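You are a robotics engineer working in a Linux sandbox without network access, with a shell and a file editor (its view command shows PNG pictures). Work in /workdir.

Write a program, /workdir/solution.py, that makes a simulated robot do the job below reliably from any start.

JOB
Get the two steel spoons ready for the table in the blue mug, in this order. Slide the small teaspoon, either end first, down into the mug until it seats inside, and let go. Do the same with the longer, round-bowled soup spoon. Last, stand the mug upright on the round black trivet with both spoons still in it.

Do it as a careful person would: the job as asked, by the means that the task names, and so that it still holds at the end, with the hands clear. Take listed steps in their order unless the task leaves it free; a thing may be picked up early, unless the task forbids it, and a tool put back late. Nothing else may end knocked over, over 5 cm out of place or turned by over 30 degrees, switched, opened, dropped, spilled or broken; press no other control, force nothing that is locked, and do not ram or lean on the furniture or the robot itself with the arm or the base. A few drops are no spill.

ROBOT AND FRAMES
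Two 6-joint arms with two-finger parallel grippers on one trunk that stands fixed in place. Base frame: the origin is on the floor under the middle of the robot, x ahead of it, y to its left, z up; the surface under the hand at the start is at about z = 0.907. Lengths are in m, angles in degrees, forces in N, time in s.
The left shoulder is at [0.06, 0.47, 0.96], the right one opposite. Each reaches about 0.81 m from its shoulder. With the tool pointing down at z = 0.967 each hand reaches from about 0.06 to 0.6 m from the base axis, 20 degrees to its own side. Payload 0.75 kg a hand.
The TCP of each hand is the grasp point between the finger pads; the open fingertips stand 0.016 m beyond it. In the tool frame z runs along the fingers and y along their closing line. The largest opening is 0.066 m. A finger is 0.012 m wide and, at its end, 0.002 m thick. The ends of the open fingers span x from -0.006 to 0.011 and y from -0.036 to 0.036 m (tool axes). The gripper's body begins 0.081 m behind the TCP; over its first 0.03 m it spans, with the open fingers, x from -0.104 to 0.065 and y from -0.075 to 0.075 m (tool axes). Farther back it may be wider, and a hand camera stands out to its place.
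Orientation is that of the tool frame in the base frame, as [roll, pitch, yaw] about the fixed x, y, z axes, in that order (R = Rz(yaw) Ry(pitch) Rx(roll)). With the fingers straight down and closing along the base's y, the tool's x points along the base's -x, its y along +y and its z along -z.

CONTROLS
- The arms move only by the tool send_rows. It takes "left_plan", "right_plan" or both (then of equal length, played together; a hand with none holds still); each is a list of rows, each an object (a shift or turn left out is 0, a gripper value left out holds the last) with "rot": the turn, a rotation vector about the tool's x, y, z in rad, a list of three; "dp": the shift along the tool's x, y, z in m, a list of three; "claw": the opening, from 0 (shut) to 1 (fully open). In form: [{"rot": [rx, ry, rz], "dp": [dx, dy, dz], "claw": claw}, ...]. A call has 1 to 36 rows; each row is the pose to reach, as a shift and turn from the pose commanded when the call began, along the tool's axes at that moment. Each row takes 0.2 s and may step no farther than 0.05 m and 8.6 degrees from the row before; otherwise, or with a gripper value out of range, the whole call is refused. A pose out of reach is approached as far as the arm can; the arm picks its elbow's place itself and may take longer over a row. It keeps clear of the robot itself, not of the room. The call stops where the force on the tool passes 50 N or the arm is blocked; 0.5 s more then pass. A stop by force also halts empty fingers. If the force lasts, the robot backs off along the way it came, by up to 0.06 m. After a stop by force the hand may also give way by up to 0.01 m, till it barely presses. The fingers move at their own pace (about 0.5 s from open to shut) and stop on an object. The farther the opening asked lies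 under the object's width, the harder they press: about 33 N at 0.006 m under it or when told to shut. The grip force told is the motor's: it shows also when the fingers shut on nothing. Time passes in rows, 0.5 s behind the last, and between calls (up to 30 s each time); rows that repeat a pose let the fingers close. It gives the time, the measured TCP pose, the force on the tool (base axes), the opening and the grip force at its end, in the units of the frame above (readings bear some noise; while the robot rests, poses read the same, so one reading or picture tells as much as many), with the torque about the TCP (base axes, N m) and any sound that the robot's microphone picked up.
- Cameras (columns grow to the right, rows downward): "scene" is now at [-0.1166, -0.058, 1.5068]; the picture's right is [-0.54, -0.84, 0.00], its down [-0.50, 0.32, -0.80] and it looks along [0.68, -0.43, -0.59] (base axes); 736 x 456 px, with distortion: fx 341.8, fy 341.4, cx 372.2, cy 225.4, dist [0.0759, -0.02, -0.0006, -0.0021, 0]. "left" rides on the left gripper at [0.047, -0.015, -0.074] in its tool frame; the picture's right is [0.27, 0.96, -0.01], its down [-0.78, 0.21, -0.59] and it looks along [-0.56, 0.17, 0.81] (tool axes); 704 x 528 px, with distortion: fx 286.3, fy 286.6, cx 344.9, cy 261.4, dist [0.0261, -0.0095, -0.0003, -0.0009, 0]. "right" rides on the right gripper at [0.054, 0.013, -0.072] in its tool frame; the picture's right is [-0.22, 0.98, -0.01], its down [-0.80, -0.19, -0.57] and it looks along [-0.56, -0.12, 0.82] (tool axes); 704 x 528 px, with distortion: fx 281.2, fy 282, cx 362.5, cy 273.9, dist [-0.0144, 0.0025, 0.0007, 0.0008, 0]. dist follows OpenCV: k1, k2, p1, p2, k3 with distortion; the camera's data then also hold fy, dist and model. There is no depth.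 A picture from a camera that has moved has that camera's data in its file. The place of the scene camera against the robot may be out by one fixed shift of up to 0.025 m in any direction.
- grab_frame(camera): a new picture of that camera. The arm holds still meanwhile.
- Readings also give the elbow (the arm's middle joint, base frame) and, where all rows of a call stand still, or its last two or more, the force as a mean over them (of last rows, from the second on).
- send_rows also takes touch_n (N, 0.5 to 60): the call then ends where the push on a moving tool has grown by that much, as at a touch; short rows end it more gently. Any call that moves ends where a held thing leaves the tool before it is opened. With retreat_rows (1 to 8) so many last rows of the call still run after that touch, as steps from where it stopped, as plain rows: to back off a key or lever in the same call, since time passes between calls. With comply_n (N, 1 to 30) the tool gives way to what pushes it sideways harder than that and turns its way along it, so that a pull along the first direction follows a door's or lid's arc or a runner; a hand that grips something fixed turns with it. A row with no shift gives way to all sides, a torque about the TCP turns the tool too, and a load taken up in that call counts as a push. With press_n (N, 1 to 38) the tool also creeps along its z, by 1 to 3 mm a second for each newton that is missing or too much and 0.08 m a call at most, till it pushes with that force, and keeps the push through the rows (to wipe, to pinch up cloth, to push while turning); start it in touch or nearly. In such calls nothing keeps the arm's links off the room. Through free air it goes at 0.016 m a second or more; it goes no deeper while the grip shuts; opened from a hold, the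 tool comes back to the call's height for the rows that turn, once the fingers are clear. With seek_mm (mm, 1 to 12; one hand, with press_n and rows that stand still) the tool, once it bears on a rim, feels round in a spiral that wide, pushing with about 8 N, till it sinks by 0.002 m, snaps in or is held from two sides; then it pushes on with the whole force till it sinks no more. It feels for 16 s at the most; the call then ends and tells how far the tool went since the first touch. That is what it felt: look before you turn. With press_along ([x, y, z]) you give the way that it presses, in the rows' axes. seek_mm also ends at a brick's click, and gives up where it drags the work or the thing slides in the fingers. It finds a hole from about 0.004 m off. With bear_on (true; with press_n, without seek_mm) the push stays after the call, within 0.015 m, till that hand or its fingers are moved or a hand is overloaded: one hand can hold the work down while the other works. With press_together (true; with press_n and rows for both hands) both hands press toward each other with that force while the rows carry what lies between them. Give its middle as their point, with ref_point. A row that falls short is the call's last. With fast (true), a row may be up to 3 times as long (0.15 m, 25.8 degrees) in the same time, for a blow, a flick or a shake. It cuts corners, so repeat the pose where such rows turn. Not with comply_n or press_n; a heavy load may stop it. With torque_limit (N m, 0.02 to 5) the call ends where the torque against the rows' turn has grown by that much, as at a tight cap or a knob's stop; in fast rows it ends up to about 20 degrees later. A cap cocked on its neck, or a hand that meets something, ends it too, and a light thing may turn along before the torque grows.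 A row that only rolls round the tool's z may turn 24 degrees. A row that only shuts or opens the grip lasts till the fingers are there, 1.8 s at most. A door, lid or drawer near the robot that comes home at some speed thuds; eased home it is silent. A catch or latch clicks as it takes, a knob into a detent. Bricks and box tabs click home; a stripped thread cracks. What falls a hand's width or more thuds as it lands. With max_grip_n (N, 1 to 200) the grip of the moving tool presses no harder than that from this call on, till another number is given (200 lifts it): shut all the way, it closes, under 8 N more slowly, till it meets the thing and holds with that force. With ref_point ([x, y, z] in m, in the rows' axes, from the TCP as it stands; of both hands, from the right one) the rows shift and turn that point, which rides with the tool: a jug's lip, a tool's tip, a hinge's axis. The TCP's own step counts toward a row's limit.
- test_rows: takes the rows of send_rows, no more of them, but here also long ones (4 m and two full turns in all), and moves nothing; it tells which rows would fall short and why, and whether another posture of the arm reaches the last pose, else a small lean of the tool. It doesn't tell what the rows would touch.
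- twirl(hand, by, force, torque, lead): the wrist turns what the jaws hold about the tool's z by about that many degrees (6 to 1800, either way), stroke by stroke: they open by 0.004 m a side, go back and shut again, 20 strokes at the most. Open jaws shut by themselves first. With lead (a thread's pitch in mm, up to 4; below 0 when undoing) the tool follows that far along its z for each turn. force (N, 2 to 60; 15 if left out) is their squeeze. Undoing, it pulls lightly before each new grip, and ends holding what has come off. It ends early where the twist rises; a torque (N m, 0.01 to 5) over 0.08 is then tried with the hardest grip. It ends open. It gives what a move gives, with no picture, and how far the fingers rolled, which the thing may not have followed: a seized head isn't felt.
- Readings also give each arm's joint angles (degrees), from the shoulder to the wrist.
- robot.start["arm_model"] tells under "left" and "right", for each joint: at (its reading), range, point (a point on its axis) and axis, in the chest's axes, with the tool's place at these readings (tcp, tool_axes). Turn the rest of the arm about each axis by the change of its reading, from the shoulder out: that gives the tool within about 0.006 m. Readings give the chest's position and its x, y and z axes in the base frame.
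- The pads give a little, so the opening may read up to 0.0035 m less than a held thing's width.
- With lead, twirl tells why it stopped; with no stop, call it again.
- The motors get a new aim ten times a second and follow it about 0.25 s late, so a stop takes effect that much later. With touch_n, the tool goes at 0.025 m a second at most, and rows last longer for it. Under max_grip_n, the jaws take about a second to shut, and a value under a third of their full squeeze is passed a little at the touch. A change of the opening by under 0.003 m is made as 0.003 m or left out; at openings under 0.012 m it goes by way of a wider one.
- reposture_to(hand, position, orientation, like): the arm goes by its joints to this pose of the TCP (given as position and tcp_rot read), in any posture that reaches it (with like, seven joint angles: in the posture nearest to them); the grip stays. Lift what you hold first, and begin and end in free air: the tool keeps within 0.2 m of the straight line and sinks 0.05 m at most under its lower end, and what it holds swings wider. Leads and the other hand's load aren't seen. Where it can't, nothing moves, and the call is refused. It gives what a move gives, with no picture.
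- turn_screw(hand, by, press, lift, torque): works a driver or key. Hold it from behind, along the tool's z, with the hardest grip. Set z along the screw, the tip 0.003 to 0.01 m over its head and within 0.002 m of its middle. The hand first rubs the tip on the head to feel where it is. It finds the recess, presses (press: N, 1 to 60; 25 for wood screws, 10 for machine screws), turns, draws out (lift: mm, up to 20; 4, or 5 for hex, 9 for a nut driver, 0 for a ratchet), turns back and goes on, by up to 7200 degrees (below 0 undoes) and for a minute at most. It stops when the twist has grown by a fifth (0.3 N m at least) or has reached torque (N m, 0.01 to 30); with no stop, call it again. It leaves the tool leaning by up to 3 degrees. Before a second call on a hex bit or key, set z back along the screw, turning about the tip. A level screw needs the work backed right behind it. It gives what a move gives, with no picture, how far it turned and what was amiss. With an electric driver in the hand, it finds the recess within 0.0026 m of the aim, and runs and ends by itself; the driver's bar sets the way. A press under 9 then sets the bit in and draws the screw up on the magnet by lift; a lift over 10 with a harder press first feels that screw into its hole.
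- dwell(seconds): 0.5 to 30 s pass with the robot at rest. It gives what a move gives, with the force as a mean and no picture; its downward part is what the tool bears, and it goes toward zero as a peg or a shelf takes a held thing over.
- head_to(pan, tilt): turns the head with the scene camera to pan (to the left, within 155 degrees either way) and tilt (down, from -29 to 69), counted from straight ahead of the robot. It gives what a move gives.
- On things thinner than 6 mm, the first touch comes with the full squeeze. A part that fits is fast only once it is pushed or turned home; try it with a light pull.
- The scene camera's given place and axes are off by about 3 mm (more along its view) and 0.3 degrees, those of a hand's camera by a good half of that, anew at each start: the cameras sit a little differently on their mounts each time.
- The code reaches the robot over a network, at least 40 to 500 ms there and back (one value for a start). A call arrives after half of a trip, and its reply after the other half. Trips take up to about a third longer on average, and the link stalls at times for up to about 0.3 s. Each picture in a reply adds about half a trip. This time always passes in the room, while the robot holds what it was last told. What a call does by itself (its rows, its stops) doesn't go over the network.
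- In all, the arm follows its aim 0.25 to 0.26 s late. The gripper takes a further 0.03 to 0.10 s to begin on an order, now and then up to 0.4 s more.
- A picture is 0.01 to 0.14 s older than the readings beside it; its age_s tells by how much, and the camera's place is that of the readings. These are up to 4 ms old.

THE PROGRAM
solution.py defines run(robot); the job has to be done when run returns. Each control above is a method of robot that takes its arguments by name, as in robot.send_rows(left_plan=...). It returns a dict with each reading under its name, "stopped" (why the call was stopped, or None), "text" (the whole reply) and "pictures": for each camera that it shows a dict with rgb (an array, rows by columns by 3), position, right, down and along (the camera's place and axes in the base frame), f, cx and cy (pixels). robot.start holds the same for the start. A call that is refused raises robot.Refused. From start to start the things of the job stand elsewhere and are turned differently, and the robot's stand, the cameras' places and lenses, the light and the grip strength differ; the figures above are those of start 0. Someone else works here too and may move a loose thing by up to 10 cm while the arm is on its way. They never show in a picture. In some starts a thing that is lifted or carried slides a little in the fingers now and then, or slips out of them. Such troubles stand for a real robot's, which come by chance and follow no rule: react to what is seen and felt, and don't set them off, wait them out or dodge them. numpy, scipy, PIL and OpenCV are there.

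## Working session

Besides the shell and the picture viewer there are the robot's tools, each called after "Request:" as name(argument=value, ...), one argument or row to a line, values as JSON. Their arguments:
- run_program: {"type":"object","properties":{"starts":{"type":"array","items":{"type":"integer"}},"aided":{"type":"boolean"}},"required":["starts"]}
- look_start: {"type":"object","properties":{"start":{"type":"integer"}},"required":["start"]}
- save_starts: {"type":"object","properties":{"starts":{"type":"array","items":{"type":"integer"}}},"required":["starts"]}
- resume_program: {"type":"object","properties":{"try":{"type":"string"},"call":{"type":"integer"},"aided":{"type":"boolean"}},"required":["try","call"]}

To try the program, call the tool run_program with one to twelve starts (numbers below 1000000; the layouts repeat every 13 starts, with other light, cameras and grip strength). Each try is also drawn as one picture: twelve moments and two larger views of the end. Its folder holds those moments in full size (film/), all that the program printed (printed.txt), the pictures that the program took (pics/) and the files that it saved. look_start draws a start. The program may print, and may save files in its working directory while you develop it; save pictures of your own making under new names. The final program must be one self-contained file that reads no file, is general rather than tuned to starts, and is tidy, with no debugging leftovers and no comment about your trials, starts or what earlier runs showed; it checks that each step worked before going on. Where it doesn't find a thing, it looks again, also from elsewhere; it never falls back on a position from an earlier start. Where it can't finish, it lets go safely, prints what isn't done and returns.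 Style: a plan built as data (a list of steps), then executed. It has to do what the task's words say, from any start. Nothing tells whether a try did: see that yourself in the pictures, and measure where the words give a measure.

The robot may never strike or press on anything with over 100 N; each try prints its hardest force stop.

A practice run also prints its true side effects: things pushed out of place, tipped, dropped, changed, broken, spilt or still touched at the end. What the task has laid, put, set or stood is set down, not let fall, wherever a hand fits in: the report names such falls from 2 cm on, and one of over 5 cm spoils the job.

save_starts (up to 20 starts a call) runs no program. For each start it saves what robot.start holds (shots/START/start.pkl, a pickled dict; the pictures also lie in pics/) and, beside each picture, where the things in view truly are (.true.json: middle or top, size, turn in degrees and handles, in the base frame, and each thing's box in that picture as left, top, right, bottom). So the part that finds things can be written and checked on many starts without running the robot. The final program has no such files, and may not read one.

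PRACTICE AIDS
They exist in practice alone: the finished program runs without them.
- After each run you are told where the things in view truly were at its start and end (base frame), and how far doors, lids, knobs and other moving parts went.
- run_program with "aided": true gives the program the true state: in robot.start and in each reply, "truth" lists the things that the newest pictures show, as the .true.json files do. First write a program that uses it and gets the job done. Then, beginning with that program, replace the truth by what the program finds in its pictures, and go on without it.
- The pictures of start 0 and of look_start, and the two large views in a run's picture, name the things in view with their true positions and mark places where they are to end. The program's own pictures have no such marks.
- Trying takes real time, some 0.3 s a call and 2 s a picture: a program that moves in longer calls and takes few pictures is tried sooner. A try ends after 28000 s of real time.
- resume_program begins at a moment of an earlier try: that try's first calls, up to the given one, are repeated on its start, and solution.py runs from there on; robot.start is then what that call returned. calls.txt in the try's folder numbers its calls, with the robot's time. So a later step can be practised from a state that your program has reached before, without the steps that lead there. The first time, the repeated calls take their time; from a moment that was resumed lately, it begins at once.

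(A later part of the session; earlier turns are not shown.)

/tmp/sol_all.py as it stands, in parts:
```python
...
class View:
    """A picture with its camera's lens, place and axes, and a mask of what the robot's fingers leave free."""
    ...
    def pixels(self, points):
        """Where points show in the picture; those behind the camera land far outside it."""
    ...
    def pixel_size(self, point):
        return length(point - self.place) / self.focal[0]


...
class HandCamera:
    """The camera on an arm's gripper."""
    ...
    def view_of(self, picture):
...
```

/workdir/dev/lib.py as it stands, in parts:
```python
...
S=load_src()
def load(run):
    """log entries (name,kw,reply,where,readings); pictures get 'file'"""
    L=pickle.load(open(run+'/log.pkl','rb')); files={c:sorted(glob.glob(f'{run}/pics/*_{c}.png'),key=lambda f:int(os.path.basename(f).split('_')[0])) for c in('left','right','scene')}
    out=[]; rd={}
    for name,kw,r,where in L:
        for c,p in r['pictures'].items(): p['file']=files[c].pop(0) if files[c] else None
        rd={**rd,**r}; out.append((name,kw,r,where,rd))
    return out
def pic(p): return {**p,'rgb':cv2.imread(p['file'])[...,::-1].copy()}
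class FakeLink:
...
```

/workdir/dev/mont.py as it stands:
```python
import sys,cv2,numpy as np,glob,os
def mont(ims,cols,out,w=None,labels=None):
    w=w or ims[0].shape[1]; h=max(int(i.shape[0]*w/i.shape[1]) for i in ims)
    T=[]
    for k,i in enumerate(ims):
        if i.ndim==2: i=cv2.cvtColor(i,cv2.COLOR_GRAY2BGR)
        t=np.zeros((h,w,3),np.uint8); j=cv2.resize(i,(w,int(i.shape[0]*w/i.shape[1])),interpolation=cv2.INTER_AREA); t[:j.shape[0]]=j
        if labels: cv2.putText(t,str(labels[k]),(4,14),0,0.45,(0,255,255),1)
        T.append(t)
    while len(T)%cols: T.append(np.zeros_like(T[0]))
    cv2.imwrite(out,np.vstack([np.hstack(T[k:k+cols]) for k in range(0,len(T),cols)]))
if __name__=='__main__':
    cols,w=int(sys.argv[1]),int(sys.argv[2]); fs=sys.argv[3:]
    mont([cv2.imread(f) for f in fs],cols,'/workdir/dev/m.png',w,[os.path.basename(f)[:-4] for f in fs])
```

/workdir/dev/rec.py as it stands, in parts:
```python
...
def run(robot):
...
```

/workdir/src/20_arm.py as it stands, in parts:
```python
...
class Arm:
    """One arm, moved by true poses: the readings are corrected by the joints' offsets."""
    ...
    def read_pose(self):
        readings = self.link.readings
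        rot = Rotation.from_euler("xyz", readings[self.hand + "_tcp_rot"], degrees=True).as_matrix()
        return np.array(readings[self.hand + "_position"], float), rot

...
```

Request:
run_program(
  starts=[4,7,10],
  aided=true,
)

```text
start 4: the program ran to its end; ended at 269 s after 178 calls; force stops 0; side effects: soup spoon on the floor; picture: runs/011_start4/film.png
truly, at the start (base frame, m): teaspoon middle [0.438, 0.152, 0.914], turned -85.0 degrees; mug middle [0.342, -0.096, 0.956], turned -177.0 degrees; soup spoon middle [0.334, -0.38, 0.916], turned 99.0 degrees; trivet middle [0.545, -0.342, 0.917], turned 1.0 degrees; squash bottle cap middle [0.341, -0.625, 1.131], turned -123.0 degrees; squash bottle middle [0.341, -0.625, 1.021], turned -123.0 degrees
truly, at the end (base frame, m): teaspoon middle [0.541, -0.345, 0.988], turned 124.0 degrees; mug middle [0.521, -0.341, 0.975], turned 179.0 degrees; trivet middle [0.544, -0.342, 0.917], turned 1.0 degrees; squash bottle cap middle [0.341, -0.625, 1.131], turned -123.0 degrees; squash bottle middle [0.341, -0.625, 1.021], turned -123.0 degrees
truly, parts that move: dial turns from 0 (shut) to 355 (open) degrees: 0 at the start, 0 to 0 on the way, 0 at the end; top drawer unit drawer slides from 0 (shut) to 506 (open) mm: 0 at the start, 0 to 0 on the way, 0 at the end; second drawer unit drawer slides from 0 (shut) to 506 (open) mm: 0 at the start, 0 to 0 on the way, 0 at the end
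put_in the mug is no longer to be seen
put_in the soup spoon is not to be seen
put_in the soup spoon is not to be seen

start 7: the program crashed; ended at 262 s after 182 calls; force stops 0; side effects: mug tipped; teaspoon on the floor; picture: runs/011_start7/film.png
truly, at the start (base frame, m): teaspoon middle [0.466, 0.247, 0.924], turned 145.0 degrees; mug middle [0.437, -0.056, 0.969], turned 40.0 degrees; soup spoon middle [0.43, -0.272, 0.926], turned 91.0 degrees; trivet middle [0.649, -0.102, 0.927], turned 85.0 degrees; juice glass middle [0.602, -0.593, 0.956], turned -60.0 degrees; top drawer unit drawer middle [0.538, -0.417, 0.786], slid to 0.0 (shut 0.0, open 0.492)
truly, at the end (base frame, m): teaspoon middle [0.354, 0.33, 0.015], turned -32.0 degrees; mug middle [0.572, -0.317, 0.947], turned -47.0 degrees; soup spoon middle [0.518, -0.348, 0.928], turned 44.0 degrees; trivet middle [0.649, -0.102, 0.927], turned 85.0 degrees
truly, parts that move: top drawer unit drawer slides from 0 (shut) to 492 (open) mm: 0 at the start, 0 to 0 on the way, 0 at the end; second drawer unit drawer slides from 0 (shut) to 492 (open) mm: 0 at the start, 0 to 0 on the way, 0 at the end; dial turns from 0 (shut) to 355 (open) degrees: 0 at the start, 0 to 0 on the way, 0 at the end
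put_in the mug is no longer to be seen
put_in the teaspoon is not to be seen
put_in the teaspoon is not to be seen
Traceback (most recent call last):
  File "solution.py", line 1400, in run
    _real_run(_REC)
    ~~~~~~~~~^^^^^^
  File "solution.py", line 1358, in run
    attempt(job.put_in, TEASPOON); attempt(job.put_in, SOUP_SPOON); attempt(job.stand_on_trivet)
                                                                    ~~~~~~~^^^^^^^^^^^^^^^^^^^^^
  File "solution.py", line 1354, in attempt
    job.observe()
    ~~~~~~~~~~~^^
  File "solution.py", line 1144, in observe
    raise Trouble("the mug is not to be seen standing")
<run_path>.Trouble: the mug is not to be seen standing

start 10: the program ran to its end; ended at 346 s after 183 calls; force stops 0; side effects: teaspoon on the floor; picture: runs/011_start10/film.png
truly, at the start (base frame, m): teaspoon middle [0.519, 0.135, 0.925], turned -115.0 degrees; mug middle [0.373, 0.035, 0.963], turned -165.0 degrees; soup spoon middle [0.391, -0.218, 0.927], turned -118.0 degrees; trivet middle [0.576, -0.096, 0.927], turned 86.0 degrees; lid middle [0.648, 0.313, 1.013], turned -174.0 degrees; spice jar middle [0.648, 0.313, 0.968], turned -174.0 degrees
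truly, at the end (base frame, m): mug middle [0.544, -0.11, 0.979], turned -173.0 degrees; soup spoon middle [0.564, -0.085, 1.009], turned -99.0 degrees; trivet middle [0.576, -0.096, 0.927], turned 86.0 degrees; lid middle [0.624, -0.327, 1.013], turned 28.0 degrees; lid middle [0.648, 0.313, 1.013], turned -174.0 degrees; juice glass middle [0.567, -0.497, 0.959], turned -117.0 degrees
truly, parts that move: dial turns from 0 (shut) to 355 (open) degrees: 0 at the start, 0 to 0 on the way, 0 at the end; top drawer unit drawer slides from 0 (shut) to 487 (open) mm: 0 at the start, 0 to 0 on the way, 0 at the end; second drawer unit drawer slides from 0 (shut) to 487 (open) mm: 0 at the start, 0 to 0 on the way, 0 at the end; third drawer unit drawer slides from 0 (shut) to 487 (open) mm: 0 at the start, 0 to 0 on the way, 0 at the end
put_in the mug is no longer to be seen
put_in the teaspoon is not to be seen
put_in the teaspoon is not to be seen
```

```bash
cd /workdir && cut -c1-230 runs/011_start7/notes.txt; cat >> dev/lib.py <<'E'
def unplain(o):
    if isinstance(o,dict) and '_c' in o: return getattr(S,o['_c'])(**{k:unplain(v) for k,v in o.items() if k!='_c' and k in getattr(S,o['_c']).__dataclass_fields__}) if o['_c']!='SpoonKind' else {'teaspoon':S.TEASPOON,'soup spoon':S.SOUP_SPOON}[o['name']]
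    if isinstance(o,dict) and '_d' in o: return {unplain(k):unplain(v) for k,v in o['_d']}
    return o
class Run:
    def __init__(s,run):
        s.dir=run if run.startswith('/') else '/workdir/runs/'+run; s.name=os.path.basename(s.dir); s.L=load(s.dir)
        s.K=pickle.load(open(s.dir+'/kept.pkl','rb'))
        for k in s.K: k['scene']=unplain(k['scene']); k['more']=[unplain(m) for m in k['more']]
        s.link=FakeLink(s.L[0][4]); s.link.robot=types.SimpleNamespace(start={'pictures':{c:pic(p) for c,p in s.L[0][2]['pictures'].items()}})
        s.arms={h:S.Arm(s.link,h) for h in S.SIDE}; s.cams={h:S.HandCamera(a) for h,a in s.arms.items()}
        if s.K:
            for h,a in s.arms.items(): a.offsets=s.K[0]['offsets'][h]
    def at(s,n): s.link.readings=s.L[n][4]; return s
    def truth(s,n,name,fresh=False):
        for m in range(n%len(s.L),-1,-1):
            for t in s.L[m][2].get('truth') or []:
                if t['name']==name: return t
            if fresh: return None
    def cam(s,n): return next(iter(s.L[n][2]['pictures']),None)
    def view(s,n):
        s.at(n); c=s.cam(n); p=pic(s.L[n][2]['pictures'][c])
        if c!='scene': return s.cams[c].view_of(p)
        v=S.View(p)
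        if s.K: v.place+=s.K[0]['shift']
        return v
    def tags(s,tag): return [k for k in s.K if k['tag']==tag]
    def after(s,n):
        out=[]
        while n+1<len(s.L) and s.L[n+1][0]=='grab_frame': n+=1; out.append(n)
        return out
def runs(*pats): return [Run(r) for p in pats for r in sorted(glob.glob('/workdir/runs/'+p+('' if 'start' in p else '_*')),key=startno)]
def bgr(v): return (255*(v.rgb[...,::-1]/255)**0.75).astype(np.uint8).copy()
def crop(v,c,half,size=200,im=None,pts=()):
    u=v.pixels(np.array(c,float)); r=half/v.pixel_size(np.array(c,float)); k=2*r/size
    o=cv2.warpAffine(bgr(v) if im is None else im,np.array([[k,0,u[0]-r],[0,k,u[1]-r]]),(size,size),flags=cv2.WARP_INVERSE_MAP|cv2.INTER_CUBIC)
    for P,col in pts:
        for q in (v.pixels(np.array(P).reshape(-1,3))-(u-r))/k: cv2.circle(o,(int(round(q[0])),int(round(q[1]))),1,col,-1)
    return o
E
cat > dev/t1.py <<'E'
from lib import *
ims=[];lab=[]
for R in runs('011'):
    for k in R.tags('short'):
        for n in R.after(k['n'])[:3]:
            v=R.view(n); im=bgr(v); im[v.free==0]//=2; ims.append(im); lab.append(f'{R.name} {n}')
mont(ims,3,'m.png',480,lab)
E
cd dev; python3 t1.py
```

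```text
60 survey Mug(foot=([ 0.423, -0.065,  0.916]), radius=(0.038), height=(0.103), handle=(0.698)) Trivet(top=([ 0.646, -0.102,  0.934]), radius=(0.088), likeness=0.0) ([Spoon(kind=teaspoon, tip=([0.409, 0.285, 0.916]), yaw=(2.523), l
60 handy 5.912 MugGrip(hand='right', azimuth=(0.279), tilt=(0.663), side=(-1))
60 grip 1.602 SpoonGrip(hand='left', back=(0.113), tilt=(0.0), roll=(3.141), skew=(0.0))
62 refit Spoon(kind=teaspoon, tip=([0.412 , 0.284, 0.916]), yaw=(2.514), length=(0.133), likeness=(0.580))
68 refit Spoon(kind=teaspoon, tip=([0.411, 0.284, 0.916]), yaw=(2.512), length=(0.133), likeness=(0.514))
78 level 0.915
79 refit Spoon(kind=teaspoon, tip=([0.412, 0.283, 0.915]), yaw=(2.524), length=(0.133), likeness=(0.493))
81 insertion 1.403 -10.0 14.999
85 follow None
86 TROUBLE the mug is no longer to be seen
92 observe Mug(foot=([ 0.424, -0.066,  0.915]), radius=(0.038), height=(0.103), handle=(0.785)) ([Spoon(kind=soup, tip=([ 0.431, -0.181,  0.915]), yaw=(1.538), length=(0.176), likeness=(0.821))])
92 TROUBLE the teaspoon is not to be seen
96 observe Mug(foot=([ 0.424, -0.066,  0.915]), radius=(0.038), height=(0.103), handle=(0.785)) ([Spoon(kind=soup, tip=([ 0.431, -0.181,  0.915]), yaw=(1.540), length=(0.175), likeness=(0.826))])
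96 TROUBLE the teaspoon is not to be seen
99 observe Mug(foot=([ 0.425 , -0.066,  0.915]), radius=(0.038), height=(0.103), handle=(0.785)) ([Spoon(kind=soup, tip=([ 0.431, -0.181,  0.915]), yaw=(1.540), length=(0.175), likeness=(0.824))])
99 grip 0.0 SpoonGrip(hand='right', back=(0.123), tilt=(0.174), roll=(0.0), skew=(0.0))
101 refit Spoon(kind=soup, tip=([ 0.428 , -0.172,  0.915]), yaw=(1.573), length=(0.184), likeness=(0.636))
103 refit Spoon(kind=soup, tip=([ 0.427, -0.173,  0.915]), yaw=(1.572), length=(0.184), likeness=(0.562))
111 level 0.918
112 refit Spoon(kind=soup, tip=([ 0.429, -0.171,  0.918]), yaw=(1.560), length=(0.184), likeness=(0.495))
114 insertion 0.0 80.0 22.0
119 follow None
132 seated True [-0.000  0.001 -0.004]
139 observe Mug(foot=([ 0.421, -0.065,  0.918]), radius=(0.038), height=(0.103), handle=(0.785)) ([])
139 mug grip 6.397 MugGrip(hand='right', azimuth=(0.279), tilt=(0.663), side=(-1))
141 follow Mug(foot=([ 0.422, -0.067,  0.918]), radius=(0.038), height=(0.103), handle=(0.785))
144 follow Mug(foot=([ 0.422, -0.068 ,  0.918]), radius=(0.038), height=(0.103), handle=(0.785))
```

View /workdir/dev/m.png

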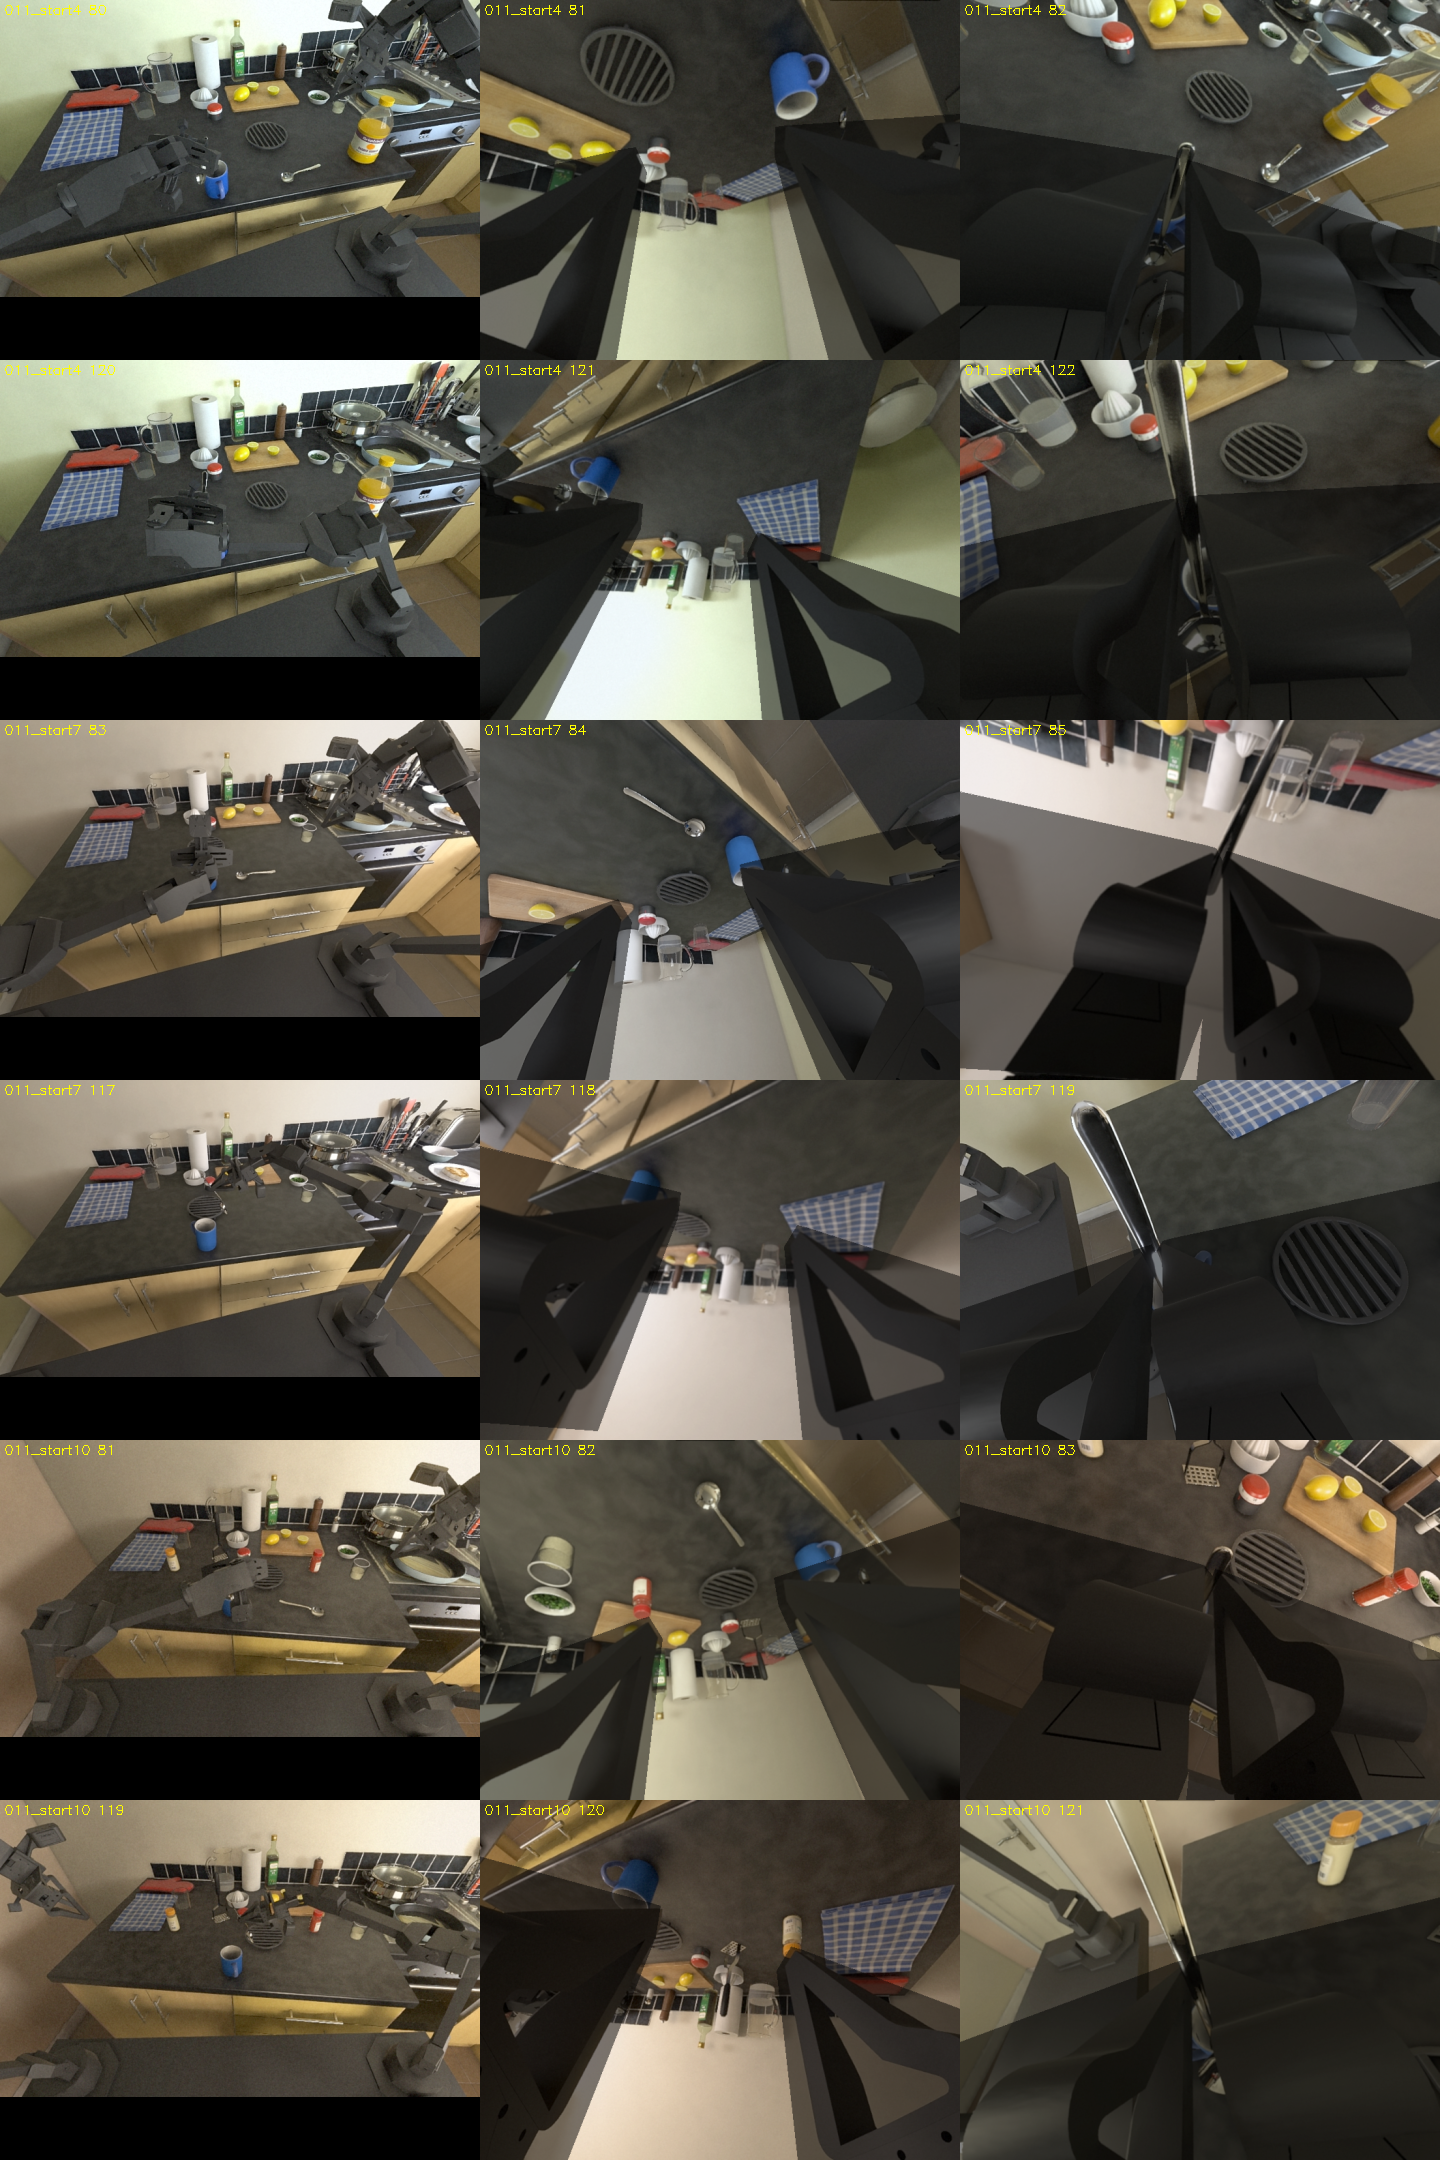

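```bash
cd /workdir/dev && cat > tr.py <<'E'
from lib import *
def trace(R,a,b,name):
    for n in range(a,min(b,len(R.L))):
        nm,kw,r,w,rd=R.L[n]
        if nm!='send_rows': continue
        h='left' if 'left_plan' in kw else 'right'; R.at(n); p,rot=R.arms[h].pose; t=R.truth(n,name,True)
        print(n,w.split('/')[-3:][0][:10],len(kw[h+'_plan']),'%.0f'%rd['clock'],(p*1000).round().astype(int),'tilt%.1f'%np.degrees(np.arccos(-rot[2,2])),'w%.1f'%(rd[h+'_grip_width']*1000),t and ((np.array(t['centre'])*1000).round().astype(int).tolist(),round(t['foot_top_z'][0]*1000),t['yaw'],t.get('tilt')),r['stopped'] or '',r['tail'][:60].strip())
if __name__=='__main__':
    trace(Run(sys.argv[1]),int(sys.argv[2]),int(sys.argv[3]),sys.argv[4])
E
python3 - <<'E'
from lib import *
R=Run('011_start7'); print(R.truth(140,'mug')); print(R.truth(140,'soup spoon'));print(R.truth(122,'soup spoon'))
E
python3 tr.py 011_start7 140 168 mug
```

```text
{'name': 'mug', 'centre': [0.437, -0.055, 0.969], 'size': [0.113, 0.076, 0.103], 'yaw': 40.0, 'tilt': 0, 'foot_top_z': [0.917, 1.02], 'handles': [[0.477, -0.022, 0.977]]}
{'name': 'soup spoon', 'centre': [0.428, -0.04, 1.004], 'size': [0.172, 0.044, 0.018], 'yaw': -100.0, 'tilt': 68, 'foot_top_z': [0.92, 1.087], 'handles': [[0.43, -0.031, 1.026]]}
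{'name': 'soup spoon', 'centre': [0.432, -0.029, 1.14], 'size': [0.172, 0.044, 0.018], 'yaw': -99.0, 'tilt': 68, 'foot_top_z': [1.056, 1.224], 'handles': [[0.433, -0.02, 1.162]]}
140 move_mug 18 221 [ 402 -111 1112] tilt38.5 w65.8 ([437, -55, 969], 917, 40.0, 0)  
142 settle 6 223 [ 419 -102 1054] tilt38.4 w65.8 ([437, -55, 969], 917, 40.0, 0)  
143 settle 1 224 [ 422 -106 1049] tilt38.1 w65.8 ([437, -55, 969], 917, 40.0, 0)  
145 stand_on_t 3 225 [ 422 -106 1049] tilt38.0 w27.7 ([437, -55, 969], 917, 40.0, 0)  
146 settle 4 227 [ 432 -102 1021] tilt38.3 w27.7 ([437, -55, 969], 917, 40.0, 0)  
147 settle 1 228 [ 433 -103 1016] tilt37.9 w27.7 ([437, -55, 969], 917, 40.0, 0)  
149 stand_on_t 3 229 [ 433 -103 1016] tilt37.9 w6.4 ([438, -58, 969], 917, 41.0, 0)  
150 settle 6 231 [ 431 -104 1036] tilt36.0 w6.4 ([435, -61, 986], 932, 42.0, 3)  
151 settle 3 232 [ 434 -102 1044] tilt37.0 w6.4 ([439, -59, 995], 941, 41.0, 2)  
152 settle 2 233 [ 433 -102 1053] tilt37.6 w6.4 ([438, -58, 1005], 952, 41.0, 1)  
156 stand_on_t 20 238 [ 637 -147 1074] tilt39.6 w6.4 ([642, -102, 1026], 972, 42.0, 2)  
157 settle 3 239 [ 641 -150 1057] tilt38.3 w6.4 ([646, -107, 1008], 956, 41.0, 1)  
158 settle 1 240 [ 639 -149 1053] tilt37.7 w6.4 ([643, -105, 1004], 951, 41.0, 1)  
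162 move_mug 1 241 [ 641 -146 1038] tilt37.4 w6.4 ([645, -103, 988], 936, 41.0, 1)  
163 move_mug 1 242 [ 639 -147 1038] tilt38.5 w6.4 ([644, -103, 989], 936, 41.0, 1)  
164 move_mug 1 243 [ 638 -147 1038] tilt38.5 w6.4 ([644, -103, 989], 936, 41.0, 1)  
165 move_mug 1 244 [ 637 -148 1038] tilt38.6 w6.4 ([643, -104, 989], 936, 41.0, 1)  
166 move_mug 1 245 [ 636 -149 1038] tilt38.1 w6.4 ([641, -105, 988], 937, 41.0, 0)  
167 move_mug 1 245 [ 636 -149 1038] tilt37.9 w6.4 ([641, -104, 989], 937, 42.0, 1)  
```

```bash
cd /workdir/dev && python3 tr.py 011_start7 168 190 mug; python3 tr.py 011_start7 100 136 'soup spoon'; python3 tr.py 011_start4 142 190 mug
```

```text
168 move_mug 1 246 [ 637 -148 1037] tilt38.1 w6.4 ([642, -104, 988], 937, 41.0, 0)  
169 move_mug 1 247 [ 639 -147 1037] tilt38.4 w6.4 ([644, -103, 989], 936, 41.0, 1)  
170 move_mug 1 248 [ 641 -147 1037] tilt38.9 w6.4 ([646, -102, 989], 937, 41.0, 1)  
171 move_mug 1 249 [ 641 -147 1037] tilt38.8 w6.4 ([646, -103, 989], 937, 41.0, 1)  
172 move_mug 1 250 [ 640 -148 1037] tilt38.7 w6.4 ([645, -103, 989], 936, 40.0, 1)  
173 move_mug 1 250 [ 639 -148 1037] tilt38.5 w6.4 ([643, -103, 989], 937, 41.0, 1)  
174 move_mug 1 251 [ 638 -148 1037] tilt38.4 w6.4 ([643, -103, 989], 937, 41.0, 0)  
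175 move_mug 1 252 [ 637 -149 1037] tilt38.0 w6.4 ([641, -104, 988], 937, 41.0, 0)  
176 stand_on_t 3 254 [ 637 -149 1027] tilt37.0 w28.4 ([642, -105, 988], 937, 40.0, 0)  
177 move_mug 7 256 [ 615 -155 1073] tilt34.4 w28.4 ([635, -110, 988], 937, 39.0, 0)  
178 rest 18 260 [ 276 -361 1261] tilt29.5 w28.4 ([572, -317, 947], 887, -47.0, 89)  
179 attempt 3 262 [ 276 -362 1261] tilt29.5 w66.0 ([572, -317, 947], 887, -47.0, 89)  
100 pick_up 15 165 [ 431 -314 1027] tilt10.1 w66.0 ([430, -272, 926], 917, 91.0, 0)  
102 settle 6 167 [ 429 -301  973] tilt10.2 w66.0 ([430, -272, 926], 917, 91.0, 0)  
104 put_in 3 169 [ 428 -300  972] tilt10.0 w36.1 ([430, -272, 926], 917, 91.0, 0)  
105 settle 3 170 [ 429 -297  946] tilt10.0 w36.1 ([430, -272, 926], 917, 91.0, 0)  
106 sink 1 171 [ 429 -297  943] tilt10.0 w36.1 ([430, -272, 926], 917, 91.0, 0)  
107 sink 1 172 [ 429 -297  939] tilt10.0 w36.1 ([430, -272, 926], 917, 91.0, 0)  
108 sink 1 172 [ 429 -297  936] tilt9.9 w36.1 ([430, -272, 926], 917, 91.0, 0)  
109 sink 1 173 [ 430 -297  936] tilt9.9 w35.2 ([430, -272, 926], 917, 91.0, 0)  
110 sink 1 174 [ 430 -297  936] tilt10.0 w35.0 ([430, -272, 926], 917, 91.0, 0)  
111 sink 1 175 [ 431 -297  936] tilt10.3 w36.7 ([430, -272, 926], 917, 91.0, 0)  
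113 put_in 3 176 [ 427 -297  936] tilt10.5 w7.7 ([429, -271, 926], 917, 91.0, 0)  
114 pick_up 5 178 [ 424 -300  953] tilt9.5 w7.7 ([426, -275, 942], 931, 91.0, 3)  
115 carry_spoo 23 184 [ 452 -208  999] tilt27.9 w7.7 ([479, -206, 987], 956, -8.0, 30)  
116 carry_spoo 22 189 [ 427 -108 1165] tilt57.1 w7.7 ([430, -110, 1137], 1054, -98.0, 68)  
121 settle 8 191 [ 421  -33 1182] tilt59.2 w7.7 ([425, -34, 1154], 1070, -96.0, 70)  
122 settle 2 193 [ 428  -28 1168] tilt58.1 w7.7 ([432, -29, 1140], 1056, -99.0, 68)  
126 insert 17 197 [ 426  -39 1052] tilt57.6 w7.7 ([429, -40, 1024], 941, -101.0, 68)  
127 sink 1 198 [ 426  -40 1049] tilt57.6 w7.7 ([429, -41, 1021], 938, -101.0, 68)  
128 sink 1 199 [ 426  -40 1048] tilt57.7 w7.7 ([429, -41, 1021], 937, -100.0, 68)  
129 sink 1 199 [ 426  -40 1046] tilt57.8 w7.7 ([429, -41, 1019], 935, -100.0, 68)  
130 sink 1 200 [ 426  -41 1044] tilt57.8 w7.7 ([428, -41, 1016], 933, -100.0, 68)  
131 sink 1 201 [ 426  -40 1044] tilt58.0 w7.7 ([428, -41, 1016], 933, -100.0, 69)  
132 sink 1 202 [ 425  -40 1043] tilt58.2 w7.7 ([428, -41, 1015], 931, -99.0, 69)  
133 put_in 3 203 [ 426  -40 1043] tilt58.3 w25.7 ([428, -40, 1004], 920, -100.0, 68)  
134 insert 7 205 [ 421  -80 1083] tilt57.7 w25.7 ([428, -40, 1004], 920, -100.0, 68)  
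135 rest 32 212 [ 275 -366 1266] tilt29.6 w25.7 ([428, -40, 1004], 920, -100.0, 68)  
142 settle 1 231 [ 338  -62 1034] tilt20.1 w27.6 ([342, -96, 956], 908, -177.0, 0)  
143 settle 3 232 [ 341  -60 1006] tilt19.9 w27.6 ([342, -96, 956], 908, -177.0, 0)  
145 stand_on_t 3 234 [ 341  -60 1005] tilt19.9 w4.6 ([339, -94, 956], 907, 178.0, 0)  
146 settle 6 236 [ 342  -60 1033] tilt19.3 w4.6 ([340, -93, 984], 933, 177.0, 2)  
147 settle 2 237 [ 344  -60 1036] tilt19.5 w4.6 ([341, -93, 987], 937, 177.0, 2)  
148 settle 1 238 [ 343  -60 1036] tilt19.6 w4.6 ([341, -92, 987], 937, 177.0, 2)  
149 settle 1 239 [ 344  -59 1038] tilt19.7 w4.6 ([342, -92, 988], 938, 177.0, 2)  
153 stand_on_t 30 246 [ 526 -308 1053] tilt20.9 w4.6 ([523, -337, 1000], 948, 178.0, 4)  
154 settle 2 247 [ 530 -310 1042] tilt19.8 w4.6 ([526, -341, 990], 940, 177.0, 3)  
158 move_mug 1 248 [ 531 -308 1042] tilt20.3 w4.6 ([528, -339, 991], 940, 177.0, 3)  
159 move_mug 1 249 [ 531 -307 1039] tilt20.5 w4.6 ([528, -338, 988], 937, 177.0, 3)  
160 move_mug 1 250 [ 530 -306 1037] tilt20.2 w4.6 ([527, -338, 985], 934, 178.0, 2)  
161 move_mug 1 251 [ 530 -306 1033] tilt20.1 w4.6 ([526, -338, 981], 930, 178.0, 2)  
162 move_mug 1 252 [ 529 -307 1027] tilt20.0 w4.6 ([526, -339, 976], 925, 177.0, 2)  
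163 move_mug 1 253 [ 530 -307 1027] tilt20.3 w4.6 ([527, -338, 976], 925, 177.0, 2)  
164 move_mug 1 254 [ 531 -306 1026] tilt20.7 w4.6 ([529, -339, 975], 925, 179.0, 1)  
165 move_mug 1 254 [ 531 -307 1025] tilt20.6 w4.6 ([528, -340, 975], 925, 178.0, 1)  
166 move_mug 1 255 [ 531 -307 1025] tilt20.7 w4.9 ([528, -340, 975], 926, 178.0, 1)  
167 move_mug 1 256 [ 530 -308 1024] tilt20.5 w4.9 ([527, -341, 975], 926, 178.0, 0)  
168 move_mug 1 257 [ 531 -309 1024] tilt20.5 w4.9 ([527, -341, 975], 926, 178.0, 0)  
169 move_mug 1 258 [ 531 -308 1024] tilt20.7 w4.9 ([527, -341, 975], 926, 178.0, 0)  
170 move_mug 1 259 [ 531 -308 1024] tilt20.6 w4.9 ([527, -341, 975], 926, 178.0, 0)  
171 move_mug 1 260 [ 531 -308 1024] tilt20.6 w4.9 ([527, -341, 975], 926, 178.0, 0)  
172 stand_on_t 3 261 [ 527 -308  998] tilt16.7 w27.6 ([524, -341, 975], 926, 178.0, 0)  
173 move_mug 7 263 [ 517 -311 1044] tilt13.7 w27.6 ([521, -341, 975], 926, 179.0, 0)  
174 rest 13 267 [ 275 -366 1272] tilt30.6 w27.6 ([521, -341, 975], 926, 179.0, 0)  
175 attempt 3 268 [ 274 -366 1272] tilt30.4 w65.8 ([521, -341, 975], 926, 179.0, 0)  
```

```bash
cd /workdir/dev && python3 - <<'E'
from lib import *
R=Run('011_start7'); p,rot=R.at(177).arms['right'].read_pose()
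print((np.array([r['dp'] for r in R.L[178][1]['right_plan']])@rot.T*1000).round()[:9].tolist())
print(np.degrees(R.arms['right'].joints),np.degrees(R.at(178).arms['right'].joints))
print(R.L[178][2]['tail'])
ims=[]
for k in R.tags('rim')+R.tags('above'):
    for n in R.after(k['n']): ims.append(bgr(R.view(n)))
mont(ims,4,'m.png',450)
E
```

```text
[[-2.0, -3.0, -1.0], [-9.0, -11.0, -5.0], [-21.0, -24.0, -10.0], [-39.0, -42.0, -11.0], [-59.0, -61.0, -1.0], [-76.0, -77.0, 24.0], [-91.0, -90.0, 54.0], [-110.0, -105.0, 84.0], [-135.0, -122.0, 109.0]]
[ 32.822  42.428  28.676 -10.642  76.181  15.413] [ 15.44  -27.934  80.564  13.855 100.656 -22.671]
```

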